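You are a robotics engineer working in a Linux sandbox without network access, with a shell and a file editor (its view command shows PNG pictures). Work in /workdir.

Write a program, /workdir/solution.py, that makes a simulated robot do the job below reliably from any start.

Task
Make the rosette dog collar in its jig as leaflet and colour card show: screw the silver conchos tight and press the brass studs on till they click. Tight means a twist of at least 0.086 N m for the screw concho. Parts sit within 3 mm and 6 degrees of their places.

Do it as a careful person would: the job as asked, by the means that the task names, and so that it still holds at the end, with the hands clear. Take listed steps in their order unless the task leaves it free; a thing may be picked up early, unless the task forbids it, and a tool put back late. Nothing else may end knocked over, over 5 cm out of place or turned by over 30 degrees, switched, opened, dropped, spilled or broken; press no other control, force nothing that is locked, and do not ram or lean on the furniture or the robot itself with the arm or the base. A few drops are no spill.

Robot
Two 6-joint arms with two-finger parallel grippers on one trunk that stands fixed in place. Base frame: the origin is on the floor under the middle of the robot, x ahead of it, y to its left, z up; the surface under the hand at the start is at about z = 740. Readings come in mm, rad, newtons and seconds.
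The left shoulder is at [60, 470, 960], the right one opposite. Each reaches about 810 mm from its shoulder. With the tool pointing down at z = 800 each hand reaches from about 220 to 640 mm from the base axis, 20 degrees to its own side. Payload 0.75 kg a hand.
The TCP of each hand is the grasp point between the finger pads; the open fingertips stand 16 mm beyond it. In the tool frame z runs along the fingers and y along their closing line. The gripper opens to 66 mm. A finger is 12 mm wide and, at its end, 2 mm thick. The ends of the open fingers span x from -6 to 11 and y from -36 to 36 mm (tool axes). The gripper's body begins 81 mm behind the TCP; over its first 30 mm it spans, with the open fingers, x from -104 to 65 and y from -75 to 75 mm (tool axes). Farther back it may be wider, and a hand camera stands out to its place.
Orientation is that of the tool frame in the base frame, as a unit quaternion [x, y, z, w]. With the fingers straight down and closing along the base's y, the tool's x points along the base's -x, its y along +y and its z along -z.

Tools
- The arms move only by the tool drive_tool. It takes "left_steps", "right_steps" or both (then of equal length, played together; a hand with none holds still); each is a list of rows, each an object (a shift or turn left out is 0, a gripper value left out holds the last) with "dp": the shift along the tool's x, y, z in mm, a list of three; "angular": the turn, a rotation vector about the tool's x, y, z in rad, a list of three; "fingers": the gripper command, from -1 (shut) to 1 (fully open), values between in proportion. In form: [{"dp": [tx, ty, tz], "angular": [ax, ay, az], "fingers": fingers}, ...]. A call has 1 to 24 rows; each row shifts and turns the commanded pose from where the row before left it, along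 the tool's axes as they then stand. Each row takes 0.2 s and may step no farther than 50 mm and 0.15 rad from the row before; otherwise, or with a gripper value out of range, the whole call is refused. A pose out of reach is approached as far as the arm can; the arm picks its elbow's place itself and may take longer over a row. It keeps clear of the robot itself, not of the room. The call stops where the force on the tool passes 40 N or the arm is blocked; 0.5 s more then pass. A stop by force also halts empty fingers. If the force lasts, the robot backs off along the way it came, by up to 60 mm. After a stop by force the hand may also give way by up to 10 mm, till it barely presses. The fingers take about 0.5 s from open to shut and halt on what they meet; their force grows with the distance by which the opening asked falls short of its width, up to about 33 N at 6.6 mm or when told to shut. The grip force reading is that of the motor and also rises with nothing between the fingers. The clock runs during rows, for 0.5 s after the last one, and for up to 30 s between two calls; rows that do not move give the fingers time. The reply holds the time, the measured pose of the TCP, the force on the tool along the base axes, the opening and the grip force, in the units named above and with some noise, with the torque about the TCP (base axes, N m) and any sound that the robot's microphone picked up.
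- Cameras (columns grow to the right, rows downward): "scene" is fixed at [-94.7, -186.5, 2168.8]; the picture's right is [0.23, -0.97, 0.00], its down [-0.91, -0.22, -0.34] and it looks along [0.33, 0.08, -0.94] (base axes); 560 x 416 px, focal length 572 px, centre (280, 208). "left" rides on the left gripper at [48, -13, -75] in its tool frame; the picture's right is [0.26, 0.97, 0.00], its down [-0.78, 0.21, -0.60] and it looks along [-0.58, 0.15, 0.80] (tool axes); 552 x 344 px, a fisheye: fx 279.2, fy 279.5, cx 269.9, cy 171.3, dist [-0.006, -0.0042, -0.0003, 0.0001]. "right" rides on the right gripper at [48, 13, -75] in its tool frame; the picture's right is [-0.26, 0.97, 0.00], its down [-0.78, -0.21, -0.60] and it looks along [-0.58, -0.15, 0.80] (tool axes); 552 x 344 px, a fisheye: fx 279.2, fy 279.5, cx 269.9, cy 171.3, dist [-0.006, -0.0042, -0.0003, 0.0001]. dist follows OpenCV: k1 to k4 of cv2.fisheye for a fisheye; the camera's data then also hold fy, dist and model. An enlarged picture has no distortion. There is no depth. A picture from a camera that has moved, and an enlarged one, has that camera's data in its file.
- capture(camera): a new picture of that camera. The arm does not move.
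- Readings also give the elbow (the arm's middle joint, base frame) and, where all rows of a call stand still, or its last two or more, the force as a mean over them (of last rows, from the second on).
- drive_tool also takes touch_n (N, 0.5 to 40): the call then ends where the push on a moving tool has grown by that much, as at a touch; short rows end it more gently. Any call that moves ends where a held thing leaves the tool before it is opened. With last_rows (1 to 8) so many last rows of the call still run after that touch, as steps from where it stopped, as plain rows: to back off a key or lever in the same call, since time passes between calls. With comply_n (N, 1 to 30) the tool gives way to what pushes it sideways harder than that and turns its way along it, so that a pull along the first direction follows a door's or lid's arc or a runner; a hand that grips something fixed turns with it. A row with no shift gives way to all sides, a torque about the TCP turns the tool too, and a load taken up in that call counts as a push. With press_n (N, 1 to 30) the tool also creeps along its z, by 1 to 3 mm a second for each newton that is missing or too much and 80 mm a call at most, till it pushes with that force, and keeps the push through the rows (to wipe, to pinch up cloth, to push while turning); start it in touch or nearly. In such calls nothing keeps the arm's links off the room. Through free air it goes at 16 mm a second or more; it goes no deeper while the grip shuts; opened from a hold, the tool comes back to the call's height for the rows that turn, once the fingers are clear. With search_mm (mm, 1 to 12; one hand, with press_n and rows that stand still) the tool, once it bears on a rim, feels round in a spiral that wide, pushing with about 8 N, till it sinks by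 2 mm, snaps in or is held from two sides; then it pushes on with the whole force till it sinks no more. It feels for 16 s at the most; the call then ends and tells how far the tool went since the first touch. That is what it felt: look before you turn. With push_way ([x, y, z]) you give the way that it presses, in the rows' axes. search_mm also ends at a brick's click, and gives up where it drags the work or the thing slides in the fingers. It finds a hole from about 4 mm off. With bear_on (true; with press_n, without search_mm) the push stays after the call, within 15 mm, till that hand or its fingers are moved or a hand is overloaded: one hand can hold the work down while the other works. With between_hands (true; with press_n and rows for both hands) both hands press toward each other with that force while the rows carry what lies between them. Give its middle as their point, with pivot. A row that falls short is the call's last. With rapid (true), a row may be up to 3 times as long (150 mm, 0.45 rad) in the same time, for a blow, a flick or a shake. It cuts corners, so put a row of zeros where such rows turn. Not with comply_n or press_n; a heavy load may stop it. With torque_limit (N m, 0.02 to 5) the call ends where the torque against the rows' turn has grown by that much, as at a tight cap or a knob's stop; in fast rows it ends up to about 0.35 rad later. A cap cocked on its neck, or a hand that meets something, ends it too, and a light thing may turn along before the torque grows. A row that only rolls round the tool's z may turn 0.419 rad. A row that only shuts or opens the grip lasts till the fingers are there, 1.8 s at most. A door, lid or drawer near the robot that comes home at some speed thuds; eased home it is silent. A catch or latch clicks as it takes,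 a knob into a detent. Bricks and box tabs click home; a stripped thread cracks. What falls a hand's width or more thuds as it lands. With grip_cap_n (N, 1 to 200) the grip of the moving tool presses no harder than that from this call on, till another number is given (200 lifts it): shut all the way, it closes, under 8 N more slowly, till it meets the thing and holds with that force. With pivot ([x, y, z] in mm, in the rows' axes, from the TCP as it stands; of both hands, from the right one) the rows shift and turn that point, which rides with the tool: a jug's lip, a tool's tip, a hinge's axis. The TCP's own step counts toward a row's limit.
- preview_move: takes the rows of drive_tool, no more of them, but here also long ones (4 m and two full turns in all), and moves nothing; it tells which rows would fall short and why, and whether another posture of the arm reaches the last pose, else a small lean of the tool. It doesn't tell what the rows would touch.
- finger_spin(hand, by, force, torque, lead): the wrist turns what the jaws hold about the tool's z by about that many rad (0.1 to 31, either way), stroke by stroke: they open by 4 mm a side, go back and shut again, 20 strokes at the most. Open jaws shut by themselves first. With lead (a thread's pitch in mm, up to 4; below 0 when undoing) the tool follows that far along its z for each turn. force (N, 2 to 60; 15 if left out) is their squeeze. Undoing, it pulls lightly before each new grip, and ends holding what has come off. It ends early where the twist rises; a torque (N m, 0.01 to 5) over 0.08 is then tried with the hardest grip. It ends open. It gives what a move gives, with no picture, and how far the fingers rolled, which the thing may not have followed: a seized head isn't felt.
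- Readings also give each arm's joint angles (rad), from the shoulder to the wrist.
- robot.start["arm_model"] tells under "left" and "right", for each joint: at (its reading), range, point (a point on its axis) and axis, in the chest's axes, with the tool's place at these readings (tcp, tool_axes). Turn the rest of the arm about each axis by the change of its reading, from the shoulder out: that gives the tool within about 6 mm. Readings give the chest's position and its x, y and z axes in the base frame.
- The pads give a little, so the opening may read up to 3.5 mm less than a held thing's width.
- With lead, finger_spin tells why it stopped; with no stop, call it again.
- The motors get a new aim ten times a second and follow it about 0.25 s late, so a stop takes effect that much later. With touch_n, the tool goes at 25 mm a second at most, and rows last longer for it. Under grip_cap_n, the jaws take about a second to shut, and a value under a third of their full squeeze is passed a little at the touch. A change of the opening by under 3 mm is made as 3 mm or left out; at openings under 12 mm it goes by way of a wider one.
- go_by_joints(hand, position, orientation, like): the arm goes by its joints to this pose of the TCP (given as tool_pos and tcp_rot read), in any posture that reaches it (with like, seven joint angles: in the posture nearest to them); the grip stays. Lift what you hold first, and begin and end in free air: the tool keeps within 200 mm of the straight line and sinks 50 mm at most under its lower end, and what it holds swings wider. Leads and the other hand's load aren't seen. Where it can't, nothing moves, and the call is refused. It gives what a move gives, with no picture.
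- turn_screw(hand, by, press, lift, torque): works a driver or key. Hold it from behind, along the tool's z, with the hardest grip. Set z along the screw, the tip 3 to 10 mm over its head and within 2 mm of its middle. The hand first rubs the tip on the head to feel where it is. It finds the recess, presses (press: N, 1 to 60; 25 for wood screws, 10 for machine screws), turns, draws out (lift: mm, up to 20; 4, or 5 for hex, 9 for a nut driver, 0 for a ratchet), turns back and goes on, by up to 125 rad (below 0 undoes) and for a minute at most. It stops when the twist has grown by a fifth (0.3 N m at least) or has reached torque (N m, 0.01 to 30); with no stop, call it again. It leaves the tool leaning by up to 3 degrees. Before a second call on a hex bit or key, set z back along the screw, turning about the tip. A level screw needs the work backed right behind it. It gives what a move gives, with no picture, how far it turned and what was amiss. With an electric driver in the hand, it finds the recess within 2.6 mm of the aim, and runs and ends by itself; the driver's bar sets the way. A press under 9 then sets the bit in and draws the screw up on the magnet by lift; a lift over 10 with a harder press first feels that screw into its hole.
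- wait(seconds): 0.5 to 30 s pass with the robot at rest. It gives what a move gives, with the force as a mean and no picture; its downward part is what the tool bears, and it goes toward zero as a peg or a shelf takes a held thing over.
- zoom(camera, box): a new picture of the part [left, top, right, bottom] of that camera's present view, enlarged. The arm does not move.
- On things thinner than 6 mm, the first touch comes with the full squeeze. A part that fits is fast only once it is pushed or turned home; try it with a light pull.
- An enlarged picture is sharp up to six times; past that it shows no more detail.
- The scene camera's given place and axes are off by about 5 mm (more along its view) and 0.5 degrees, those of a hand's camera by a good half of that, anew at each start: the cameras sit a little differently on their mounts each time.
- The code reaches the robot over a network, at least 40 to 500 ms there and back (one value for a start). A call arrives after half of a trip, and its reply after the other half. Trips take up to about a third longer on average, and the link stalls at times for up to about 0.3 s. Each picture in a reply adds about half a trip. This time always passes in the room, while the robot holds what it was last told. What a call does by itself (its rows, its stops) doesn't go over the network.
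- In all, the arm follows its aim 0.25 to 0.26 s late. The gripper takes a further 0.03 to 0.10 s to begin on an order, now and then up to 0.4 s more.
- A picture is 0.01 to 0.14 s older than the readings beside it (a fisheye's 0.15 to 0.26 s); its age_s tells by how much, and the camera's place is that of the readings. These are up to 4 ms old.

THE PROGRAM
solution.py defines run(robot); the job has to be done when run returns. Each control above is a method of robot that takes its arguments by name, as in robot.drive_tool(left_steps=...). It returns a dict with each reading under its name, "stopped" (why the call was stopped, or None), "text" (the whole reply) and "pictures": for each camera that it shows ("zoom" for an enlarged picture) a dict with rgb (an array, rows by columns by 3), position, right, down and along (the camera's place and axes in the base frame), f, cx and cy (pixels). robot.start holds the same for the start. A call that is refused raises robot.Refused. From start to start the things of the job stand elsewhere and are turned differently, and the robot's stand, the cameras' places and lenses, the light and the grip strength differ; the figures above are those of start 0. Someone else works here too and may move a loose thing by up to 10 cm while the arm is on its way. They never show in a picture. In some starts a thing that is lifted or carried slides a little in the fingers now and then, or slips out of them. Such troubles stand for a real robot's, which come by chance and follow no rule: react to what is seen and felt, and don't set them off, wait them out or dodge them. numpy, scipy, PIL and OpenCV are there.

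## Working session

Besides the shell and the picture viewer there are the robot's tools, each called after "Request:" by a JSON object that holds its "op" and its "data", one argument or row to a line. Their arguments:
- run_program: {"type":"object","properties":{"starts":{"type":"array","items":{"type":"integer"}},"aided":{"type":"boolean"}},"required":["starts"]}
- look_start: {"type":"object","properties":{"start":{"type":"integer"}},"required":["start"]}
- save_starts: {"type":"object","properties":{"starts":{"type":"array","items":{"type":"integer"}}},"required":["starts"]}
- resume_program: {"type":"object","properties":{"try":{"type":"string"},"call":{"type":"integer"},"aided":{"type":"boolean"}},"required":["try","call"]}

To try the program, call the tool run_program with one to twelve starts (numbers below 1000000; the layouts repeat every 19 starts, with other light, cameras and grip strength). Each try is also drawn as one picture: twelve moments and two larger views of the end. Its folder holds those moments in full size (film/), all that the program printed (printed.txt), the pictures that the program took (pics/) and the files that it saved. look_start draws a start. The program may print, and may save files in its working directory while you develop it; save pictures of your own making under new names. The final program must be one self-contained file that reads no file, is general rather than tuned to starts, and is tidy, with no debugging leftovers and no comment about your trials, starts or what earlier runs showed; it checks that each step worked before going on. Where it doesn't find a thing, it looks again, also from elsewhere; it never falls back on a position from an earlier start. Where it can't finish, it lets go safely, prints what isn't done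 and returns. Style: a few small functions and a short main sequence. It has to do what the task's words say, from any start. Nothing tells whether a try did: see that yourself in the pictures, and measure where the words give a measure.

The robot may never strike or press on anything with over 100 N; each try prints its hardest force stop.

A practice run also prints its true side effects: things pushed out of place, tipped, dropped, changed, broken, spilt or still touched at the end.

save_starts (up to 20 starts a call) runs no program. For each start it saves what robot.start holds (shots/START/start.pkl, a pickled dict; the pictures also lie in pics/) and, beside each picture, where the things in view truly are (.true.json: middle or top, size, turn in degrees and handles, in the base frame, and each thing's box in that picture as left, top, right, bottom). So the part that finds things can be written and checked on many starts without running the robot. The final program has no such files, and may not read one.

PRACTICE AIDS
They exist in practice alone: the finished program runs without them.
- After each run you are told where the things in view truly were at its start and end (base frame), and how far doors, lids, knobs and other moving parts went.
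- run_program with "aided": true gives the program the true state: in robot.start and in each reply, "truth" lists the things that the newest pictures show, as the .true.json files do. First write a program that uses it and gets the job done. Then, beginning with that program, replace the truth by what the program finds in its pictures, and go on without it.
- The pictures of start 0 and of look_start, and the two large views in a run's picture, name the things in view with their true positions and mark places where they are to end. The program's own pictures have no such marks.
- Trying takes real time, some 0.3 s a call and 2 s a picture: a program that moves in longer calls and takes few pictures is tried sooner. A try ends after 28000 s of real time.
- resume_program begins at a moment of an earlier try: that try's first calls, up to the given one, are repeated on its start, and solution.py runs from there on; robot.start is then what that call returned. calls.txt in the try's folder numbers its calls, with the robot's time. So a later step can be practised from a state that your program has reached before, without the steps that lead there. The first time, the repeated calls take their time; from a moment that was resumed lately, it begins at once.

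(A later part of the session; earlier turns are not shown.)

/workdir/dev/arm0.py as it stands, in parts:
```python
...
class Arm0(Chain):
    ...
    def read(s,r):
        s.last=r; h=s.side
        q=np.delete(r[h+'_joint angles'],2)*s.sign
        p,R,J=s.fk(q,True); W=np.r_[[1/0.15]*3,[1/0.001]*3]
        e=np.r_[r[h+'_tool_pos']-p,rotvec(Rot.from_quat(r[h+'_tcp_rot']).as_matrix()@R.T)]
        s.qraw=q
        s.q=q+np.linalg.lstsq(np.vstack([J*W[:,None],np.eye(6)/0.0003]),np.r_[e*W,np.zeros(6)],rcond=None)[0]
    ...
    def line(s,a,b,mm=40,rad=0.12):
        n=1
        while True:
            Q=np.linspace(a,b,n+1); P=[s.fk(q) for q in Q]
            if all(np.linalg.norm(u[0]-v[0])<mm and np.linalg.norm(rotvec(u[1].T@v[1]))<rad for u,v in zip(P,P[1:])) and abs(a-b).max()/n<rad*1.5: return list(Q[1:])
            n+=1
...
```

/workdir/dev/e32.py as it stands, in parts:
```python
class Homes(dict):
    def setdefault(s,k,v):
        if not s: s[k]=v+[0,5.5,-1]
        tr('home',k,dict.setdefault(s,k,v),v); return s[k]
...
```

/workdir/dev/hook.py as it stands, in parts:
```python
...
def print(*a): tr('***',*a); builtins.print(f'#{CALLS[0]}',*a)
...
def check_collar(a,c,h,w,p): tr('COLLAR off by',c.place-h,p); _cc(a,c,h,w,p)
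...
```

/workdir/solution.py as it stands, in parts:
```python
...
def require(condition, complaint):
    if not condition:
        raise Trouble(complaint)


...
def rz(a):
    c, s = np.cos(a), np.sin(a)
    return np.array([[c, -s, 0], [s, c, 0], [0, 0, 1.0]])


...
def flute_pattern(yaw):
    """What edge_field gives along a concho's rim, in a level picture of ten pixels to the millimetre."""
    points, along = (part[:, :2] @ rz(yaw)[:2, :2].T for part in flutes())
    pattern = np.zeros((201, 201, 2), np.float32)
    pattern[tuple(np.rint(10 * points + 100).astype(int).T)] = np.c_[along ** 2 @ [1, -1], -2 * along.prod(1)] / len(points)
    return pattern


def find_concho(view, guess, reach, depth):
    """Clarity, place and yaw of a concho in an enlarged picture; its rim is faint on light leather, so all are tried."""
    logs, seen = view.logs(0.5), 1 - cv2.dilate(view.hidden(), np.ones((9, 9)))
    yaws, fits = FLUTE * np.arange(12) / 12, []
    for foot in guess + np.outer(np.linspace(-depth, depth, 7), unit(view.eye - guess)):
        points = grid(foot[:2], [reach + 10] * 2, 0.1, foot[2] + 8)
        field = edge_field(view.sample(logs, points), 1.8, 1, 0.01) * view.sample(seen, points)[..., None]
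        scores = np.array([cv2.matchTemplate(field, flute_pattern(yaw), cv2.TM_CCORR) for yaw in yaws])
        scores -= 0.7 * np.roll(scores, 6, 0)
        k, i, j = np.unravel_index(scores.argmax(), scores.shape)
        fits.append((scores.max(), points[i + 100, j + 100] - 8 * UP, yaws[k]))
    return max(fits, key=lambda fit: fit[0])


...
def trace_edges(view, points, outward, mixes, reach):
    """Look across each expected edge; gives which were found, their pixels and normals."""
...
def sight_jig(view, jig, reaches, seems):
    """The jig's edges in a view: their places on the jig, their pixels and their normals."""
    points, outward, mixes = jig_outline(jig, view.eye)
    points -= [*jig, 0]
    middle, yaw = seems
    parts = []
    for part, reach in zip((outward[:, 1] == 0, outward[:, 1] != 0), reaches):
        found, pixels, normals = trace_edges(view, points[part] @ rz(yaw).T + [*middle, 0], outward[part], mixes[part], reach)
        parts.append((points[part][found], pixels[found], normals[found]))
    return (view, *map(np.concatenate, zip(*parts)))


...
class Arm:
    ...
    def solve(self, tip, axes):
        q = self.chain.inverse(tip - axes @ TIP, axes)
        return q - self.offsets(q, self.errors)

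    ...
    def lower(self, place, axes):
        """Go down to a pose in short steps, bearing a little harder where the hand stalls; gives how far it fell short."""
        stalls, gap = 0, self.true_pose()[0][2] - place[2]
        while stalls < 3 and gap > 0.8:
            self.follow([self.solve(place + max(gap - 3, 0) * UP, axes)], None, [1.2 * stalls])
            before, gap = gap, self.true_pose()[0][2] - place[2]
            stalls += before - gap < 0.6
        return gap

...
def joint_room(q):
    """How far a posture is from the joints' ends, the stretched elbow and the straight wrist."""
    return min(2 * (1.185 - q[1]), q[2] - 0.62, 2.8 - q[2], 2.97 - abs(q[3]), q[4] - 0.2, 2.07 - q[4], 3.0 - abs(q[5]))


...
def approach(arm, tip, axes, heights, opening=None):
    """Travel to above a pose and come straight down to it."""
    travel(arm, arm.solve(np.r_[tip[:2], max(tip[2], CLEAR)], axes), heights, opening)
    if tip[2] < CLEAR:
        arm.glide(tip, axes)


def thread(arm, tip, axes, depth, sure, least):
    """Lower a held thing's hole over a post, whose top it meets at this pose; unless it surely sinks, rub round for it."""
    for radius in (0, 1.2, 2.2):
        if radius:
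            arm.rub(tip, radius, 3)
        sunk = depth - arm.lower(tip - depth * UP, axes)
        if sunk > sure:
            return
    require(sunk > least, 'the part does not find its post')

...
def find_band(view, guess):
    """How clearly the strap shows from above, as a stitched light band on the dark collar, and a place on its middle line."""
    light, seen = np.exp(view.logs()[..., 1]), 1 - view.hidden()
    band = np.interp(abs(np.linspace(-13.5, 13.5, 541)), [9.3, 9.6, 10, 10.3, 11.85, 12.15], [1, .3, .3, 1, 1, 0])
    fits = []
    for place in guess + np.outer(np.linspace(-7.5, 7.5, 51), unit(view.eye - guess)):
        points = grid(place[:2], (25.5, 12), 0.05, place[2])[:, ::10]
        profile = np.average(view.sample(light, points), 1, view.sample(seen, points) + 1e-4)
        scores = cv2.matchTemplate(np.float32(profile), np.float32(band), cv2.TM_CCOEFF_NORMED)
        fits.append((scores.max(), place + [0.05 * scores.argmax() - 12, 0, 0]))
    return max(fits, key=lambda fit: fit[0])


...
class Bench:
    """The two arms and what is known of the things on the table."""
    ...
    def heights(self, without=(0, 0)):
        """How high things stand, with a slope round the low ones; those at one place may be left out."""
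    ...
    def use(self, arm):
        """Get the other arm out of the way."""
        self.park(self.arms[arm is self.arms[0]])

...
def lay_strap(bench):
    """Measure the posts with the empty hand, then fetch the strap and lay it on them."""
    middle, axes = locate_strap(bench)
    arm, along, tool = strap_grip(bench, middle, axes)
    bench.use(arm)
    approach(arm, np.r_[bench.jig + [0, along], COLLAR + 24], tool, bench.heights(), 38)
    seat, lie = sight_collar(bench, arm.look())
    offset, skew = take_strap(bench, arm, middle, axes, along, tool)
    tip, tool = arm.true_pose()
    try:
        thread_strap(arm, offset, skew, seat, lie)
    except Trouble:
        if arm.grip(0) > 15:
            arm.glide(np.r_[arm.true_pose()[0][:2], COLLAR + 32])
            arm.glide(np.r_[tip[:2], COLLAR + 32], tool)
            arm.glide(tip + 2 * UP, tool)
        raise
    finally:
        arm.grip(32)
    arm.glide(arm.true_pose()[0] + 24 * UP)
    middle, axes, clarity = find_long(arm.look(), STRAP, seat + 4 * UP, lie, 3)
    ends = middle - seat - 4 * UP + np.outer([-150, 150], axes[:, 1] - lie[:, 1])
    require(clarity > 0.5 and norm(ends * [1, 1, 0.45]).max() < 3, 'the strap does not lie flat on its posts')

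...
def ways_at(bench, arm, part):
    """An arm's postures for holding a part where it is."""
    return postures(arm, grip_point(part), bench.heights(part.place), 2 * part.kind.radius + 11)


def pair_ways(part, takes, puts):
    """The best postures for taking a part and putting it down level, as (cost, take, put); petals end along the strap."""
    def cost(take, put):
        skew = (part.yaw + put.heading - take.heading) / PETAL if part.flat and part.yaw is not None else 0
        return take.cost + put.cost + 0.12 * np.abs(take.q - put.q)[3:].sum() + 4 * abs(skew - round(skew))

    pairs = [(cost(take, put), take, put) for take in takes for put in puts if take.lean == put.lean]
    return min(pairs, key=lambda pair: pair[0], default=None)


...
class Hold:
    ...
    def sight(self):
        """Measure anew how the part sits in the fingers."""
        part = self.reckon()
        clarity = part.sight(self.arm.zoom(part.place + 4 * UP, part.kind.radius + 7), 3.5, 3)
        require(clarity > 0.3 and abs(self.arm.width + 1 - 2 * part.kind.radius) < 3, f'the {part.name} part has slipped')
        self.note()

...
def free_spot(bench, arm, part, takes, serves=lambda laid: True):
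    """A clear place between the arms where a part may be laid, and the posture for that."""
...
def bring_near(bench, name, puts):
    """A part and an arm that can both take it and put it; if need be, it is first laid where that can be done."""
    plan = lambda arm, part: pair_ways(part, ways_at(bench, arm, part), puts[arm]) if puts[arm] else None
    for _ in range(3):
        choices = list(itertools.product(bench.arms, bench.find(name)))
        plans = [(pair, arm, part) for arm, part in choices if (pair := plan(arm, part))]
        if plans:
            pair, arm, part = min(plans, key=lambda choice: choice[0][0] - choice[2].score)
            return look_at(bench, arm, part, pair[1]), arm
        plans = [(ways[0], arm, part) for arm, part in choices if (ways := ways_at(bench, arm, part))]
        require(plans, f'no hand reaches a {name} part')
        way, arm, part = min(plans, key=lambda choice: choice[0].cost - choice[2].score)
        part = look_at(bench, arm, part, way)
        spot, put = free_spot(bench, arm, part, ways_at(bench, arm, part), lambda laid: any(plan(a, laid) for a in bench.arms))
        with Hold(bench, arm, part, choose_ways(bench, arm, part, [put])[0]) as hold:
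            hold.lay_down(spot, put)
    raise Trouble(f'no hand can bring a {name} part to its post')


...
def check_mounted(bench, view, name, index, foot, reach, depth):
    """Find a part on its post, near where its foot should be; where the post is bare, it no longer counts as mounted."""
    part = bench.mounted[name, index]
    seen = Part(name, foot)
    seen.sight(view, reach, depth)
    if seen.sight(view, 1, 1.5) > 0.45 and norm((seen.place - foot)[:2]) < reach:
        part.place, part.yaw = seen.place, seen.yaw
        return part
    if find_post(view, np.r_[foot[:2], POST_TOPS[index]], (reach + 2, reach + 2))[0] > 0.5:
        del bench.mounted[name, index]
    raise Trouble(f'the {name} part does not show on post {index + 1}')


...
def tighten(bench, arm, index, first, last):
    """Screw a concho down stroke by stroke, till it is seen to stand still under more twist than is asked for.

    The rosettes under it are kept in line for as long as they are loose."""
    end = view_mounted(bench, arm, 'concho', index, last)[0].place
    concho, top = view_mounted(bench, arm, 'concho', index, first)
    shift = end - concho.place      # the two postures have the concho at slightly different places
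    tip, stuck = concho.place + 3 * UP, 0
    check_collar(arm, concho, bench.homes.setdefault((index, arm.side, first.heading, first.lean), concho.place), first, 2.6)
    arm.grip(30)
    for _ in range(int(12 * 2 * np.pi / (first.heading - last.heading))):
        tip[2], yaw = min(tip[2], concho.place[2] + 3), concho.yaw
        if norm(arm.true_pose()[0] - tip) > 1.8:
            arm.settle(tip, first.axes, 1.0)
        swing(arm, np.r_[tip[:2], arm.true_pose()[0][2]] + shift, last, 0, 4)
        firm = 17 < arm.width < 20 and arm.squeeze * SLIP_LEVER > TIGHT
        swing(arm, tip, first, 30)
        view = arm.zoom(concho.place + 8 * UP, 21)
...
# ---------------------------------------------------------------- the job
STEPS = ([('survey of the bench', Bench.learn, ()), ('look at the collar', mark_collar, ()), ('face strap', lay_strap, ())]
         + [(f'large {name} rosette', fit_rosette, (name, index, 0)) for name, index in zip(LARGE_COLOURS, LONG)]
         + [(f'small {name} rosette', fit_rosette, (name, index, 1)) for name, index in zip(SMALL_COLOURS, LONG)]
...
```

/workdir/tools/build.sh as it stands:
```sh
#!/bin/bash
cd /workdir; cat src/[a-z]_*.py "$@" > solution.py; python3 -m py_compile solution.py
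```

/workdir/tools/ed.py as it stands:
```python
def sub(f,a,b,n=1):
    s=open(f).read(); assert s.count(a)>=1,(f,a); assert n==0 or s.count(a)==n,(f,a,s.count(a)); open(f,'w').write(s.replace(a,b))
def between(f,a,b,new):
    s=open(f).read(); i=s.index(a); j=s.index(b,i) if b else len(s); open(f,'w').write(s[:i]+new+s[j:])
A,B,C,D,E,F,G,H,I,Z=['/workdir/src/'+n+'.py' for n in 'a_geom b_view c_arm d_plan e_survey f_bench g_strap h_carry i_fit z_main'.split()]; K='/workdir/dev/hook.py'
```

View /tmp/m.png

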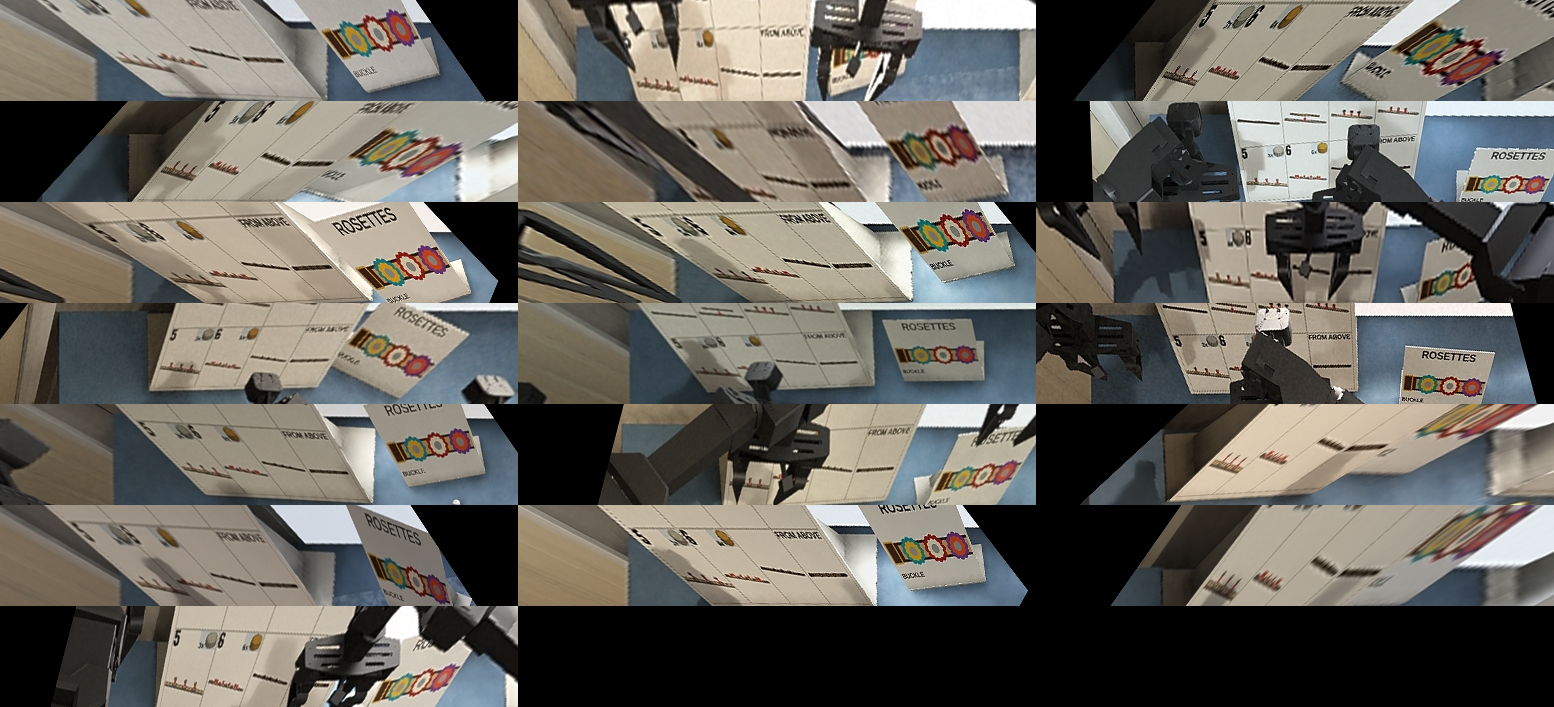

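```bash
cd /workdir && cat > /tmp/e.py <<'EOF'
exec(open('/workdir/tools/ed.py').read())
sub(B,'''    pattern[tuple(np.rint(10 * points + 100).astype(int).T)] = np.c_[along ** 2 @ [1, -1], -2 * along.prod(1)] / len(points)
    return pattern''','''    pattern[tuple(np.rint(10 * points + 100).astype(int).T)] = np.c_[along ** 2 @ [1, -1], -2 * along.prod(1)]
    return pattern / len(points)''')
sub(B,'''"""Clarity, place and yaw of a concho in an enlarged picture; its rim is faint on light leather, so all are tried."""''','''"""Clarity, place and yaw of a concho in an enlarged picture, by a full search: its rim may be faint."""''')
sub(B,'''        found, pixels, normals = trace_edges(view, points[part] @ rz(yaw).T + [*middle, 0], outward[part], mixes[part], reach)
''','''        expected = points[part] @ rz(yaw).T + [*middle, 0]
        found, pixels, normals = trace_edges(view, expected, outward[part], mixes[part], reach)
''')
sub(C,'"""Go down to a pose in short steps, bearing a little harder where the hand stalls; gives how far it fell short."""','"""Go down to a pose in short steps, a little harder where the hand stalls; gives how far it fell short."""')
sub(D,'"""Lower a held thing\'s hole over a post, whose top it meets at this pose; unless it surely sinks, rub round for it."""','"""Lower a held thing over a post, whose top it meets at this pose; unless it surely sinks, rub round."""')
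sub(E,'"""How clearly the strap shows from above, as a stitched light band on the dark collar, and a place on its middle line."""','"""How clearly the strap shows from above, as a stitched light band, and a place on its middle line."""')
sub(H,'"""The best postures for taking a part and putting it down level, as (cost, take, put); petals end along the strap."""','"""The best postures to take a part and put it down level, with a petal along the strap: (cost, take, put)."""')
sub(H,'''        require(clarity > 0.3 and abs(self.arm.width + 1 - 2 * part.kind.radius) < 3, f'the {part.name} part has slipped')
''','''        gripped = abs(self.arm.width + 1 - 2 * part.kind.radius) < 3
        require(clarity > 0.3 and gripped, f'the {part.name} part has slipped')
''')
sub(H,'''        spot, put = free_spot(bench, arm, part, ways_at(bench, arm, part), lambda laid: any(plan(a, laid) for a in bench.arms))
''','''        spot, put = free_spot(bench, arm, part, ways_at(bench, arm, part),
                              lambda laid: any(plan(other, laid) for other in bench.arms))
''')
sub(H,'''    bench.use(arm)
    approach(arm, max(tips, key=lambda tip: min(joint_room(arm.solve(tip, way.axes)), 0)), way.axes, bench.heights(), 52)
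''','''    best = max(tips, key=lambda tip: min(joint_room(arm.solve(tip, way.axes)), 0))
    bench.use(arm)
    approach(arm, best, way.axes, bench.heights(), 52)
''')
sub(H,'"""Find a part on its post, near where its foot should be; where the post is bare, it no longer counts as mounted."""','"""Find a part on its post, near where its foot should be; on a bare post it no longer counts as mounted."""')
sub(I,'''    check_collar(arm, concho, bench.homes.setdefault((index, arm.side, first.heading, first.lean), concho.place), first, 2.6)
''','''    home = bench.homes.setdefault((index, arm.side, first.heading, first.lean), concho.place)
    check_collar(arm, concho, home, first, 2.6)
''')
sub(Z,'''STEPS = ([('survey of the bench', Bench.learn, ()), ('look at the collar', mark_collar, ()), ('face strap', lay_strap, ())]
''','''STEPS = ([('survey of the bench', Bench.learn, ()), ('look at the collar', mark_collar, ())]
         + [('face strap', lay_strap, ())]
''')
EOF
python3 /tmp/e.py; awk 'length>120{print FILENAME":"FNR": "length}' src/*.py; tools/build.sh; python3 - <<'EOF'
exec(open('/workdir/solution.py').read()); print(flute_pattern(0.1).dtype)
EOF
cp solution.py bak/final_056.py; tools/build.sh dev/hook.py; cp -r src bak/src_056
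```

```text
float32
```

Request:
{"op": "run_program", "data": {
  "starts": [100,101,102,103,104,105,106,107,108,109,110,111]
}}

```text
start 100: the program ran to its end; ended at 3293 s after 1584 calls; force stops 0; side effects: none; picture: runs/057_start100/film.png
truly, at the start (base frame, mm): face strap middle [507.0, -24.0, 756.0], turned -87.0 degrees; large leather rosette middle [502.0, 263.0, 760.0], turned -92.0 degrees; large leather rosette middle [500.0, 205.0, 760.0], turned -92.0 degrees; large leather rosette middle [504.0, 321.0, 760.0], turned -92.0 degrees; small leather rosette middle [440.0, 207.0, 760.0], turned -92.0 degrees; small leather rosette middle [444.0, 323.0, 760.0], turned -92.0 degrees; small leather rosette middle [442.0, 265.0, 760.0], turned -92.0 degrees; screw concho middle [639.0, -459.0, 745.0], turned -166.0 degrees; screw concho middle [481.0, -275.0, 745.0], turned 48.0 degrees; screw concho middle [586.0, -403.0, 745.0], turned 23.0 degrees; brass stud middle [396.0, 384.0, 746.0], turned 122.0 degrees; brass stud middle [386.0, 165.0, 746.0], turned -60.0 degrees; brass stud middle [405.0, 51.0, 746.0], turned 5.0 degrees; brass stud middle [392.0, -58.0, 746.0], turned -111.0 degrees; brass stud middle [366.0, -107.0, 746.0], turned -123.0 degrees; brass stud middle [493.0, -208.0, 746.0], turned -87.0 degrees
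truly, at the end (base frame, mm): face strap middle [586.0, -30.0, 758.0], turned -90.0 degrees; large leather rosette middle [587.0, 55.0, 762.0], turned -147.0 degrees; large leather rosette middle [588.0, -30.0, 762.0], turned 180.0 degrees; large leather rosette middle [588.0, -115.0, 762.0], turned -119.0 degrees; small leather rosette middle [587.0, 55.0, 767.0], turned -147.0 degrees; small leather rosette middle [587.0, -29.0, 767.0], turned 151.0 degrees; small leather rosette middle [588.0, -114.0, 767.0], turned -120.0 degrees; screw concho middle [587.0, -115.0, 774.0], turned -155.0 degrees; screw concho middle [587.0, 55.0, 774.0], turned 2.0 degrees; screw concho middle [587.0, -30.0, 774.0], turned 41.0 degrees; brass stud middle [587.0, 122.0, 766.0], turned 41.0 degrees; brass stud middle [643.0, 3.0, 746.0], turned 9.0 degrees; brass stud middle [587.0, 95.0, 766.0], turned 49.0 degrees; brass stud middle [587.0, 12.0, 766.0], turned -105.0 degrees; brass stud middle [587.0, -155.0, 766.0], turned 143.0 degrees; brass stud middle [587.0, -73.0, 766.0], turned -124.0 degrees
#290 small white rosette: the white part is not where it was
#1341 stud on post 2: the stud part has moved
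#1346 stud on post 2: the stud part is not where it was
#1439 stud on post 4: stopped in row 3 (left hand): the held thing left the tool; the commanded pose is now the measured one
#1445 stud on post 4: the stud part does not show on post 4
#1582 stud on post 9: no hand reaches a stud part
#1582 stud on post 9: no hand reaches a stud part
#1582 stud on post 9: no hand reaches a stud part
#1582 stud on post 9: no hand reaches a stud part
#1582 stud on post 9: no hand reaches a stud part
#1582 stud on post 9: no hand reaches a stud part
#1582 stud on post 9: no hand reaches a stud part
#1582 stud on post 9: no hand reaches a stud part
#1584 Not done: stud on post 9, check of the collar in its jig
#1584 t 3293 cpu 440

start 101: the program ran to its end; ended at 3199 s after 1402 calls; force stops 0; side effects: none; picture: runs/057_start101/film.png
truly, at the start (base frame, mm): face strap middle [403.0, -75.0, 756.0], turned -90.0 degrees; large leather rosette middle [403.0, 222.0, 760.0], turned -94.0 degrees; large leather rosette middle [399.0, 164.0, 760.0], turned -94.0 degrees; large leather rosette middle [408.0, 280.0, 760.0], turned -94.0 degrees; small leather rosette middle [339.0, 169.0, 760.0], turned -94.0 degrees; small leather rosette middle [348.0, 284.0, 760.0], turned -94.0 degrees; small leather rosette middle [344.0, 227.0, 760.0], turned -94.0 degrees; screw concho middle [378.0, -343.0, 745.0], turned 56.0 degrees; screw concho middle [386.0, -474.0, 745.0], turned 95.0 degrees; screw concho middle [417.0, -389.0, 745.0], turned -11.0 degrees; brass stud middle [342.0, -97.0, 746.0], turned -42.0 degrees; brass stud middle [357.0, 4.0, 746.0], turned 22.0 degrees; brass stud middle [369.0, -300.0, 746.0], turned 167.0 degrees; brass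 stud middle [298.0, -263.0, 746.0], turned -12.0 degrees; brass stud middle [284.0, -181.0, 746.0], turned 34.0 degrees; brass stud middle [349.0, -206.0, 746.0], turned -74.0 degrees
truly, at the end (base frame, mm): face strap middle [488.0, -81.0, 758.0], turned -90.0 degrees; large leather rosette middle [487.0, 4.0, 762.0], turned -150.0 degrees; large leather rosette middle [487.0, -81.0, 762.0], turned -179.0 degrees; large leather rosette middle [486.0, -165.0, 762.0], turned -152.0 degrees; small leather rosette middle [488.0, 4.0, 767.0], turned -32.0 degrees; small leather rosette middle [487.0, -81.0, 767.0], turned 150.0 degrees; small leather rosette middle [486.0, -166.0, 767.0], turned -123.0 degrees; screw concho middle [487.0, -80.0, 774.0], turned 93.0 degrees; screw concho middle [487.0, -165.0, 774.0], turned 129.0 degrees; screw concho middle [487.0, 5.0, 774.0], turned 50.0 degrees; brass stud middle [487.0, 45.0, 766.0], turned -28.0 degrees; brass stud middle [487.0, 72.0, 766.0], turned 48.0 degrees; brass stud middle [487.0, -205.0, 766.0], turned -174.0 degrees; brass stud middle [487.0, -232.0, 766.0], turned -48.0 degrees; brass stud middle [487.0, -123.0, 766.0], turned -4.0 degrees; brass stud middle [487.0, -38.0, 766.0], turned -106.0 degrees
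#1402 The collar is done.
#1402 t 3198 cpu 422

start 102: the program ran to its end; ended at 3271 s after 1515 calls; force stops 0; side effects: none; picture: runs/057_start102/film.png
truly, at the start (base frame, mm): face strap middle [414.0, -47.0, 756.0], turned -86.0 degrees; large leather rosette middle [425.0, 280.0, 760.0], turned -85.0 degrees; large leather rosette middle [430.0, 223.0, 760.0], turned -85.0 degrees; large leather rosette middle [419.0, 338.0, 760.0], turned -85.0 degrees; small leather rosette middle [370.0, 217.0, 760.0], turned -85.0 degrees; small leather rosette middle [359.0, 332.0, 760.0], turned -85.0 degrees; small leather rosette middle [365.0, 275.0, 760.0], turned -85.0 degrees; screw concho middle [444.0, -322.0, 745.0], turned -50.0 degrees; screw concho middle [438.0, -248.0, 745.0], turned -106.0 degrees; screw concho middle [397.0, -359.0, 745.0], turned 135.0 degrees; brass stud middle [336.0, 70.0, 746.0], turned 152.0 degrees; brass stud middle [351.0, -72.0, 746.0], turned -61.0 degrees; brass stud middle [564.0, 294.0, 746.0], turned -83.0 degrees; brass stud middle [396.0, -252.0, 746.0], turned -108.0 degrees; brass stud middle [390.0, -296.0, 746.0], turned -103.0 degrees; brass stud middle [470.0, 62.0, 746.0], turned -65.0 degrees
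truly, at the end (base frame, mm): face strap middle [538.0, -29.0, 758.0], turned -90.0 degrees; large leather rosette middle [537.0, 56.0, 762.0], turned -149.0 degrees; large leather rosette middle [538.0, -30.0, 762.0], turned -28.0 degrees; large leather rosette middle [538.0, -115.0, 762.0], turned -120.0 degrees; small leather rosette middle [537.0, 56.0, 767.0], turned -32.0 degrees; small leather rosette middle [538.0, -30.0, 767.0], turned -178.0 degrees; small leather rosette middle [537.0, -115.0, 767.0], turned -121.0 degrees; screw concho middle [537.0, -29.0, 774.0], turned -8.0 degrees; screw concho middle [537.0, 56.0, 774.0], turned 172.0 degrees; screw concho middle [537.0, -114.0, 774.0], turned 172.0 degrees; brass stud middle [537.0, 96.0, 766.0], turned -151.0 degrees; brass stud middle [537.0, 13.0, 766.0], turned -32.0 degrees; brass stud middle [537.0, -181.0, 766.0], turned -163.0 degrees; brass stud middle [537.0, -72.0, 766.0], turned -31.0 degrees; brass stud middle [538.0, 123.0, 766.0], turned -61.0 degrees; letter n slug middle [432.0, -680.0, 751.0], turned -90.0 degrees
#981 concho on post 7: the concho part is not where it was
#1515 The collar is done.
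#1515 t 3271 cpu 428

start 103: the program ran to its end; ended at 3500 s after 1516 calls; force stops 1, the hardest at 40 N; side effects: none; picture: runs/057_start103/film.png
truly, at the start (base frame, mm): face strap middle [518.0, -7.0, 756.0], turned -89.0 degrees; large leather rosette middle [498.0, 324.0, 760.0], turned -86.0 degrees; large leather rosette middle [503.0, 266.0, 760.0], turned -86.0 degrees; large leather rosette middle [494.0, 382.0, 760.0], turned -86.0 degrees; small leather rosette middle [443.0, 262.0, 760.0], turned -86.0 degrees; small leather rosette middle [434.0, 377.0, 760.0], turned -86.0 degrees; small leather rosette middle [438.0, 319.0, 760.0], turned -86.0 degrees; screw concho middle [532.0, -299.0, 745.0], turned -35.0 degrees; screw concho middle [452.0, -113.0, 745.0], turned 28.0 degrees; screw concho middle [412.0, -196.0, 745.0], turned 39.0 degrees; brass stud middle [385.0, -58.0, 746.0], turned 134.0 degrees; brass stud middle [440.0, 92.0, 746.0], turned 132.0 degrees; brass stud middle [670.0, -139.0, 746.0], turned 78.0 degrees; brass stud middle [479.0, -274.0, 746.0], turned 138.0 degrees; brass stud middle [412.0, 137.0, 746.0], turned -52.0 degrees; brass stud middle [468.0, 55.0, 746.0], turned -8.0 degrees
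truly, at the end (base frame, mm): face strap middle [586.0, 20.0, 758.0], turned -90.0 degrees; large leather rosette middle [586.0, 105.0, 762.0], turned -150.0 degrees; large leather rosette middle [586.0, 20.0, 762.0], turned -60.0 degrees; large leather rosette middle [587.0, -65.0, 762.0], turned -117.0 degrees; small leather rosette middle [586.0, 105.0, 767.0], turned -61.0 degrees; small leather rosette middle [586.0, 20.0, 767.0], turned -179.0 degrees; small leather rosette middle [586.0, -65.0, 767.0], turned -119.0 degrees; screw concho middle [587.0, 105.0, 774.0], turned -9.0 degrees; screw concho middle [587.0, 20.0, 774.0], turned -7.0 degrees; screw concho middle [587.0, -65.0, 774.0], turned 87.0 degrees; brass stud middle [587.0, 172.0, 766.0], turned 161.0 degrees; brass stud middle [587.0, 63.0, 766.0], turned 103.0 degrees; brass stud middle [587.0, -132.0, 766.0], turned 102.0 degrees; brass stud middle [587.0, -22.0, 766.0], turned -147.0 degrees; brass stud middle [587.0, -105.0, 766.0], turned -67.0 degrees; brass stud middle [587.0, 145.0, 766.0], turned 13.0 degrees
#367 small orange rosette: stopped in row 1 (right hand): the force on the tool passed its limit at 40 N (the readings are from after the stop); the commanded pose is now the measured one
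#1516 The collar is done.
#1516 t 3500 cpu 432

start 104: the program ran to its end; ended at 4607 s after 1820 calls; force stops 0; side effects: none; picture: runs/057_start104/film.png
truly, at the start (base frame, mm): face strap middle [501.0, 16.0, 756.0], turned -90.0 degrees; large leather rosette middle [492.0, 315.0, 760.0], turned -92.0 degrees; large leather rosette middle [490.0, 257.0, 760.0], turned -92.0 degrees; large leather rosette middle [494.0, 373.0, 760.0], turned -92.0 degrees; small leather rosette middle [430.0, 260.0, 760.0], turned -92.0 degrees; small leather rosette middle [434.0, 376.0, 760.0], turned -92.0 degrees; small leather rosette middle [432.0, 318.0, 760.0], turned -92.0 degrees; screw concho middle [441.0, -150.0, 745.0], turned -64.0 degrees; screw concho middle [596.0, -286.0, 745.0], turned 72.0 degrees; screw concho middle [461.0, -224.0, 745.0], turned -176.0 degrees; brass stud middle [440.0, -77.0, 746.0], turned 73.0 degrees; brass stud middle [390.0, -29.0, 746.0], turned 135.0 degrees; brass stud middle [389.0, -132.0, 746.0], turned -151.0 degrees; brass stud middle [450.0, 181.0, 746.0], turned 53.0 degrees; brass stud middle [526.0, -376.0, 746.0], turned 147.0 degrees; brass stud middle [546.0, 128.0, 746.0], turned -10.0 degrees
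truly, at the end (base frame, mm): face strap middle [586.0, 20.0, 758.0], turned -90.0 degrees; large leather rosette middle [587.0, 105.0, 762.0], turned -150.0 degrees; large leather rosette middle [586.0, 20.0, 762.0], turned -177.0 degrees; large leather rosette middle [586.0, -64.0, 762.0], turned -151.0 degrees; small leather rosette middle [587.0, 105.0, 767.0], turned -150.0 degrees; small leather rosette middle [586.0, 20.0, 767.0], turned -178.0 degrees; small leather rosette middle [586.0, -64.0, 767.0], turned -123.0 degrees; screw concho middle [586.0, 105.0, 774.0], turned -117.0 degrees; screw concho middle [587.0, -65.0, 774.0], turned 83.0 degrees; screw concho middle [586.0, 20.0, 774.0], turned -121.0 degrees; brass stud middle [586.0, 63.0, 766.0], turned 91.0 degrees; brass stud middle [586.0, 172.0, 766.0], turned 161.0 degrees; brass stud middle [587.0, -105.0, 766.0], turned 152.0 degrees; brass stud middle [586.0, 145.0, 766.0], turned 105.0 degrees; brass stud middle [587.0, -22.0, 766.0], turned -128.0 degrees; brass stud middle [587.0, -132.0, 766.0], turned -53.0 degrees
#1089 concho on post 7: no loose concho part is to be seen
#1123 concho on post 7: no loose concho part is to be seen
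#1157 concho on post 7: no loose concho part is to be seen
#1191 concho on post 7: no loose concho part is to be seen
#1225 concho on post 7: no loose concho part is to be seen
#1259 concho on post 7: no loose concho part is to be seen
#1820 The collar is done.
#1820 t 4607 cpu 497

start 105: the program ran to its end; ended at 3219 s after 1529 calls; force stops 0; side effects: none; picture: runs/057_start105/film.png
truly, at the start (base frame, mm): face strap middle [507.0, -34.0, 756.0], turned -91.0 degrees; large leather rosette middle [489.0, 293.0, 760.0], turned -102.0 degrees; large leather rosette middle [477.0, 237.0, 760.0], turned -102.0 degrees; large leather rosette middle [502.0, 350.0, 760.0], turned -102.0 degrees; small leather rosette middle [418.0, 249.0, 760.0], turned -102.0 degrees; small leather rosette middle [443.0, 363.0, 760.0], turned -102.0 degrees; small leather rosette middle [431.0, 306.0, 760.0], turned -102.0 degrees; screw concho middle [418.0, -11.0, 745.0], turned -104.0 degrees; screw concho middle [501.0, -245.0, 745.0], turned -20.0 degrees; screw concho middle [547.0, -361.0, 745.0], turned -165.0 degrees; brass stud middle [444.0, 90.0, 746.0], turned 74.0 degrees; brass stud middle [458.0, 43.0, 746.0], turned -109.0 degrees; brass stud middle [388.0, 65.0, 746.0], turned -79.0 degrees; brass stud middle [407.0, -213.0, 746.0], turned -176.0 degrees; brass stud middle [464.0, -397.0, 746.0], turned -106.0 degrees; brass stud middle [452.0, -163.0, 746.0], turned 69.0 degrees
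truly, at the end (base frame, mm): face strap middle [586.0, -30.0, 758.0], turned -90.0 degrees; large leather rosette middle [586.0, 54.0, 762.0], turned -178.0 degrees; large leather rosette middle [587.0, -30.0, 762.0], turned -28.0 degrees; large leather rosette middle [587.0, -115.0, 762.0], turned -150.0 degrees; small leather rosette middle [586.0, 54.0, 767.0], turned -59.0 degrees; small leather rosette middle [587.0, -30.0, 767.0], turned 152.0 degrees; small leather rosette middle [587.0, -115.0, 767.0], turned -150.0 degrees; screw concho middle [587.0, 55.0, 774.0], turned -153.0 degrees; screw concho middle [587.0, -30.0, 774.0], turned 0.0 degrees; screw concho middle [587.0, -115.0, 774.0], turned -149.0 degrees; brass stud middle [587.0, 122.0, 766.0], turned -85.0 degrees; brass stud middle [587.0, 12.0, 766.0], turned -4.0 degrees; brass stud middle [587.0, -155.0, 766.0], turned 132.0 degrees; brass stud middle [587.0, -182.0, 766.0], turned -46.0 degrees; brass stud middle [587.0, -73.0, 766.0], turned 27.0 degrees; letter n slug middle [482.0, -680.0, 751.0], turned -90.0 degrees
#1529 The collar is done.
#1529 t 3219 cpu 423

start 106: the program ran to its end; ended at 3131 s after 1395 calls; force stops 0; side effects: none; picture: runs/057_start106/film.png
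truly, at the start (base frame, mm): face strap middle [407.0, 3.0, 756.0], turned -95.0 degrees; large leather rosette middle [379.0, 335.0, 760.0], turned -96.0 degrees; large leather rosette middle [373.0, 277.0, 760.0], turned -96.0 degrees; large leather rosette middle [385.0, 392.0, 760.0], turned -96.0 degrees; small leather rosette middle [314.0, 283.0, 760.0], turned -96.0 degrees; small leather rosette middle [325.0, 398.0, 760.0], turned -96.0 degrees; small leather rosette middle [319.0, 340.0, 760.0], turned -96.0 degrees; screw concho middle [423.0, -400.0, 745.0], turned -110.0 degrees; screw concho middle [343.0, -340.0, 745.0], turned 154.0 degrees; screw concho middle [341.0, -84.0, 745.0], turned -14.0 degrees; brass stud middle [384.0, 222.0, 746.0], turned -2.0 degrees; brass stud middle [330.0, 113.0, 746.0], turned -107.0 degrees; brass stud middle [303.0, -2.0, 746.0], turned 62.0 degrees; brass stud middle [291.0, 172.0, 746.0], turned 61.0 degrees; rosette board middle [349.0, 337.0, 752.0], turned -96.0 degrees; strap rest middle [407.0, 3.0, 747.0], turned -95.0 degrees
truly, at the end (base frame, mm): face strap middle [488.0, 21.0, 758.0], turned -90.0 degrees; large leather rosette middle [488.0, 106.0, 762.0], turned -148.0 degrees; large leather rosette middle [488.0, 20.0, 762.0], turned -31.0 degrees; large leather rosette middle [488.0, -65.0, 762.0], turned 147.0 degrees; small leather rosette middle [488.0, 105.0, 767.0], turned -59.0 degrees; small leather rosette middle [488.0, 20.0, 767.0], turned 177.0 degrees; small leather rosette middle [488.0, -65.0, 767.0], turned 122.0 degrees; screw concho middle [487.0, 105.0, 774.0], turned 33.0 degrees; screw concho middle [487.0, 20.0, 774.0], turned 43.0 degrees; screw concho middle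 [487.0, -65.0, 774.0], turned -38.0 degrees; brass stud middle [487.0, 63.0, 766.0], turned -49.0 degrees; brass stud middle [487.0, -105.0, 766.0], turned 133.0 degrees; brass stud middle [487.0, 145.0, 766.0], turned -81.0 degrees; brass stud middle [487.0, 172.0, 766.0], turned 90.0 degrees; brass stud middle [487.0, -22.0, 766.0], turned -11.0 degrees; brass stud middle [487.0, -132.0, 766.0], turned 60.0 degrees
truly, parts that move: door lever turns from 0 (shut) to 40 (open) degrees: -0 at the start, -0 to -0 on the way, -0 at the end
#315 concho on post 3: the concho part has moved
#320 concho on post 3: the concho part is not where it was
#1395 The collar is done.
#1395 t 3131 cpu 430

start 107: the program ran to its end; ended at 3319 s after 1627 calls; force stops 0; side effects: none; picture: runs/057_start107/film.png
truly, at the start (base frame, mm): face strap middle [488.0, 78.0, 756.0], turned -102.0 degrees; large leather rosette middle [504.0, 348.0, 760.0], turned -89.0 degrees; large leather rosette middle [505.0, 290.0, 760.0], turned -89.0 degrees; large leather rosette middle [503.0, 406.0, 760.0], turned -89.0 degrees; small leather rosette middle [446.0, 289.0, 760.0], turned -89.0 degrees; small leather rosette middle [443.0, 405.0, 760.0], turned -89.0 degrees; small leather rosette middle [444.0, 347.0, 760.0], turned -89.0 degrees; screw concho middle [415.0, 51.0, 745.0], turned -8.0 degrees; screw concho middle [393.0, -223.0, 745.0], turned -141.0 degrees; screw concho middle [490.0, -122.0, 745.0], turned -128.0 degrees; brass stud middle [376.0, 329.0, 746.0], turned 41.0 degrees; brass stud middle [407.0, 212.0, 746.0], turned 66.0 degrees; brass stud middle [398.0, -139.0, 746.0], turned 38.0 degrees; brass stud middle [468.0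, -195.0, 746.0], turned -171.0 degrees; brass stud middle [623.0, -310.0, 746.0], turned 82.0 degrees; brass stud middle [507.0, -181.0, 746.0], turned 159.0 degrees
truly, at the end (base frame, mm): face strap middle [587.0, 70.0, 758.0], turned -90.0 degrees; large leather rosette middle [588.0, 155.0, 762.0], turned -148.0 degrees; large leather rosette middle [587.0, 69.0, 762.0], turned -147.0 degrees; large leather rosette middle [587.0, -16.0, 762.0], turned 151.0 degrees; small leather rosette middle [588.0, 155.0, 767.0], turned -148.0 degrees; small leather rosette middle [587.0, 69.0, 767.0], turned -178.0 degrees; small leather rosette middle [587.0, -16.0, 767.0], turned 152.0 degrees; screw concho middle [587.0, 155.0, 774.0], turned -57.0 degrees; screw concho middle [587.0, 70.0, 774.0], turned -113.0 degrees; screw concho middle [587.0, -15.0, 774.0], turned -99.0 degrees; brass stud middle [587.0, 222.0, 766.0], turned 77.0 degrees; brass stud middle [587.0, 195.0, 766.0], turned 36.0 degrees; brass stud middle [587.0, 112.0, 766.0], turned 62.0 degrees; brass stud middle [587.0, 27.0, 766.0], turned -123.0 degrees; brass stud middle [587.0, -55.0, 766.0], turned 76.0 degrees; brass stud middle [587.0, -82.0, 766.0], turned 128.0 degrees
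truly, parts that move: door lever turns from 0 (shut) to 40 (open) degrees: -0 at the start, -0 to -0 on the way, -0 at the end; light switch rocker turns from -7 (shut) to 7 (open) degrees: 7 at the start, 7 to 7 on the way, 7 at the end
#1627 The collar is done.
#1627 t 3319 cpu 421

start 108: the program ran to its end; ended at 3114 s after 1386 calls; force stops 0; side effects: none; picture: runs/057_start108/film.png
truly, at the start (base frame, mm): face strap middle [394.0, 108.0, 756.0], turned -85.0 degrees; large leather rosette middle [382.0, 413.0, 760.0], turned -82.0 degrees; large leather rosette middle [390.0, 355.0, 760.0], turned -82.0 degrees; large leather rosette middle [374.0, 470.0, 760.0], turned -82.0 degrees; small leather rosette middle [330.0, 347.0, 760.0], turned -82.0 degrees; small leather rosette middle [314.0, 462.0, 760.0], turned -82.0 degrees; small leather rosette middle [322.0, 405.0, 760.0], turned -82.0 degrees; screw concho middle [287.0, 18.0, 745.0], turned 73.0 degrees; screw concho middle [546.0, -229.0, 745.0], turned -146.0 degrees; screw concho middle [419.0, -274.0, 745.0], turned 112.0 degrees; brass stud middle [338.0, 73.0, 746.0], turned 42.0 degrees; brass stud middle [411.0, -103.0, 746.0], turned -168.0 degrees; brass stud middle [363.0, -137.0, 746.0], turned -141.0 degrees; brass stud middle [332.0, 168.0, 746.0], turned -54.0 degrees; brass stud middle [329.0, 281.0, 746.0], turned -69.0 degrees; brass stud middle [305.0, -160.0, 746.0], turned 122.0 degrees
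truly, at the end (base frame, mm): face strap middle [487.0, 70.0, 758.0], turned -90.0 degrees; large leather rosette middle [487.0, 155.0, 762.0], turned -120.0 degrees; large leather rosette middle [488.0, 71.0, 762.0], turned -149.0 degrees; large leather rosette middle [488.0, -15.0, 762.0], turned 149.0 degrees; small leather rosette middle [487.0, 155.0, 767.0], turned -119.0 degrees; small leather rosette middle [487.0, 70.0, 767.0], turned 179.0 degrees; small leather rosette middle [488.0, -15.0, 767.0], turned -179.0 degrees; screw concho middle [487.0, 156.0, 774.0], turned -151.0 degrees; screw concho middle [487.0, -14.0, 774.0], turned -142.0 degrees; screw concho middle [487.0, 71.0, 774.0], turned 22.0 degrees; brass stud middle [487.0, 196.0, 766.0], turned 84.0 degrees; brass stud middle [487.0, 28.0, 766.0], turned 153.0 degrees; brass stud middle [487.0, -81.0, 766.0], turned -172.0 degrees; brass stud middle [487.0, 223.0, 766.0], turned -60.0 degrees; brass stud middle [487.0, 113.0, 766.0], turned -119.0 degrees; brass stud middle [487.0, -54.0, 766.0], turned 77.0 degrees
#1386 The collar is done.
#1386 t 3114 cpu 414

start 109: the program ran to its end; ended at 3049 s after 1463 calls; force stops 0; side effects: none; picture: runs/057_start109/film.png
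truly, at the start (base frame, mm): face strap middle [443.0, -25.0, 756.0], turned -93.0 degrees; large leather rosette middle [420.0, 322.0, 760.0], turned -92.0 degrees; large leather rosette middle [418.0, 264.0, 760.0], turned -92.0 degrees; large leather rosette middle [422.0, 380.0, 760.0], turned -92.0 degrees; small leather rosette middle [358.0, 266.0, 760.0], turned -92.0 degrees; small leather rosette middle [362.0, 381.0, 760.0], turned -92.0 degrees; small leather rosette middle [360.0, 323.0, 760.0], turned -92.0 degrees; screw concho middle [466.0, -264.0, 745.0], turned 61.0 degrees; screw concho middle [409.0, -254.0, 745.0], turned 143.0 degrees; screw concho middle [368.0, -334.0, 745.0], turned 165.0 degrees; brass stud middle [346.0, -83.0, 746.0], turned -111.0 degrees; brass stud middle [381.0, -66.0, 746.0], turned -140.0 degrees; brass stud middle [440.0, 191.0, 746.0], turned 177.0 degrees; brass stud middle [370.0, -17.0, 746.0], turned -160.0 degrees; brass stud middle [492.0, 34.0, 746.0], turned -85.0 degrees; brass stud middle [346.0, 113.0, 746.0], turned -36.0 degrees
truly, at the end (base frame, mm): face strap middle [537.0, 21.0, 758.0], turned -90.0 degrees; large leather rosette middle [538.0, 106.0, 762.0], turned -150.0 degrees; large leather rosette middle [537.0, 20.0, 762.0], turned -32.0 degrees; large leather rosette middle [537.0, -65.0, 762.0], turned 152.0 degrees; small leather rosette middle [537.0, 106.0, 767.0], turned -61.0 degrees; small leather rosette middle [536.0, 20.0, 767.0], turned 147.0 degrees; small leather rosette middle [537.0, -65.0, 767.0], turned 152.0 degrees; screw concho middle [537.0, 21.0, 774.0], turned 91.0 degrees; screw concho middle [537.0, -64.0, 774.0], turned 168.0 degrees; screw concho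 middle [537.0, 106.0, 774.0], turned 83.0 degrees; brass stud middle [537.0, -104.0, 766.0], turned -155.0 degrees; brass stud middle [537.0, -22.0, 766.0], turned 170.0 degrees; brass stud middle [537.0, 146.0, 766.0], turned -162.0 degrees; brass stud middle [537.0, -131.0, 766.0], turned 171.0 degrees; brass stud middle [537.0, 63.0, 766.0], turned -85.0 degrees; brass stud middle [537.0, 173.0, 766.0], turned 7.0 degrees
#1463 The collar is done.
#1463 t 3049 cpu 420

start 110: the program ran to its end; ended at 2759 s after 1314 calls; force stops 0; side effects: none; picture: runs/057_start110/film.png
truly, at the start (base frame, mm): face strap middle [401.0, -15.0, 756.0], turned -89.0 degrees; large leather rosette middle [386.0, 296.0, 760.0], turned -92.0 degrees; large leather rosette middle [384.0, 238.0, 760.0], turned -92.0 degrees; large leather rosette middle [389.0, 354.0, 760.0], turned -92.0 degrees; small leather rosette middle [324.0, 240.0, 760.0], turned -92.0 degrees; small leather rosette middle [329.0, 356.0, 760.0], turned -92.0 degrees; small leather rosette middle [326.0, 298.0, 760.0], turned -92.0 degrees; screw concho middle [343.0, 140.0, 745.0], turned -76.0 degrees; screw concho middle [306.0, 74.0, 745.0], turned -157.0 degrees; screw concho middle [389.0, -331.0, 745.0], turned -26.0 degrees; brass stud middle [272.0, -60.0, 746.0], turned -29.0 degrees; brass stud middle [566.0, 289.0, 746.0], turned -53.0 degrees; brass stud middle [271.0, 300.0, 746.0], turned -82.0 degrees; brass stud middle [345.0, -159.0, 746.0], turned -1.0 degrees; brass stud middle [302.0, -303.0, 746.0], turned 42.0 degrees; brass stud middle [378.0, -215.0, 746.0], turned -154.0 degrees
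truly, at the end (base frame, mm): face strap middle [487.0, 20.0, 758.0], turned -90.0 degrees; large leather rosette middle [487.0, 106.0, 762.0], turned -122.0 degrees; large leather rosette middle [487.0, 20.0, 762.0], turned -149.0 degrees; large leather rosette middle [487.0, -65.0, 762.0], turned 150.0 degrees; small leather rosette middle [487.0, 106.0, 767.0], turned -61.0 degrees; small leather rosette middle [487.0, 20.0, 767.0], turned -179.0 degrees; small leather rosette middle [487.0, -65.0, 767.0], turned 150.0 degrees; screw concho middle [487.0, 106.0, 774.0], turned -143.0 degrees; screw concho middle [487.0, 21.0, 774.0], turned 134.0 degrees; screw concho middle [487.0, -64.0, 774.0], turned 1.0 degrees; brass stud middle [487.0, 173.0, 766.0], turned -1.0 degrees; brass stud middle [487.0, 63.0, 766.0], turned -80.0 degrees; brass stud middle [487.0, 146.0, 766.0], turned -17.0 degrees; brass stud middle [487.0, -131.0, 766.0], turned -28.0 degrees; brass stud middle [487.0, -22.0, 766.0], turned -7.0 degrees; brass stud middle [487.0, -104.0, 766.0], turned -124.0 degrees
#1314 The collar is done.
#1314 t 2759 cpu 410

start 111: the program ran to its end; ended at 2852 s after 1431 calls; force stops 0; side effects: none; picture: runs/057_start111/film.png
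truly, at the start (base frame, mm): face strap middle [405.0, 26.0, 756.0], turned -94.0 degrees; large leather rosette middle [396.0, 356.0, 760.0], turned -90.0 degrees; large leather rosette middle [396.0, 298.0, 760.0], turned -90.0 degrees; large leather rosette middle [397.0, 414.0, 760.0], turned -90.0 degrees; small leather rosette middle [336.0, 298.0, 760.0], turned -90.0 degrees; small leather rosette middle [337.0, 414.0, 760.0], turned -90.0 degrees; small leather rosette middle [336.0, 356.0, 760.0], turned -90.0 degrees; screw concho middle [459.0, -328.0, 745.0], turned -21.0 degrees; screw concho middle [454.0, -276.0, 745.0], turned 6.0 degrees; screw concho middle [325.0, 34.0, 745.0], turned 124.0 degrees; brass stud middle [295.0, 196.0, 746.0], turned -29.0 degrees; brass stud middle [340.0, 172.0, 746.0], turned 98.0 degrees; brass stud middle [429.0, -208.0, 746.0], turned 67.0 degrees; brass stud middle [355.0, -212.0, 746.0], turned 70.0 degrees; brass stud middle [341.0, -132.0, 746.0], turned -5.0 degrees; brass stud middle [302.0, -128.0, 746.0], turned 137.0 degrees
truly, at the end (base frame, mm): face strap middle [487.0, 21.0, 758.0], turned -90.0 degrees; large leather rosette middle [487.0, 106.0, 762.0], turned -148.0 degrees; large leather rosette middle [488.0, 21.0, 762.0], turned -147.0 degrees; large leather rosette middle [487.0, -65.0, 762.0], turned 149.0 degrees; small leather rosette middle [487.0, 106.0, 767.0], turned -148.0 degrees; small leather rosette middle [487.0, 21.0, 767.0], turned -179.0 degrees; small leather rosette middle [487.0, -65.0, 767.0], turned 149.0 degrees; screw concho middle [487.0, 20.0, 774.0], turned 32.0 degrees; screw concho middle [487.0, -65.0, 774.0], turned 11.0 degrees; screw concho middle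 [487.0, 105.0, 774.0], turned 46.0 degrees; brass stud middle [487.0, 172.0, 766.0], turned -50.0 degrees; brass stud middle [487.0, 145.0, 766.0], turned 89.0 degrees; brass stud middle [487.0, -105.0, 766.0], turned 91.0 degrees; brass stud middle [487.0, -132.0, 766.0], turned 97.0 degrees; brass stud middle [487.0, -22.0, 766.0], turned -47.0 degrees; brass stud middle [487.0, 63.0, 766.0], turned 154.0 degrees
truly, parts that move: door lever turns from 0 (shut) to 40 (open) degrees: -0 at the start, -0 to -0 on the way, -0 at the end
#1431 The collar is done.
#1431 t 2852 cpu 416
```

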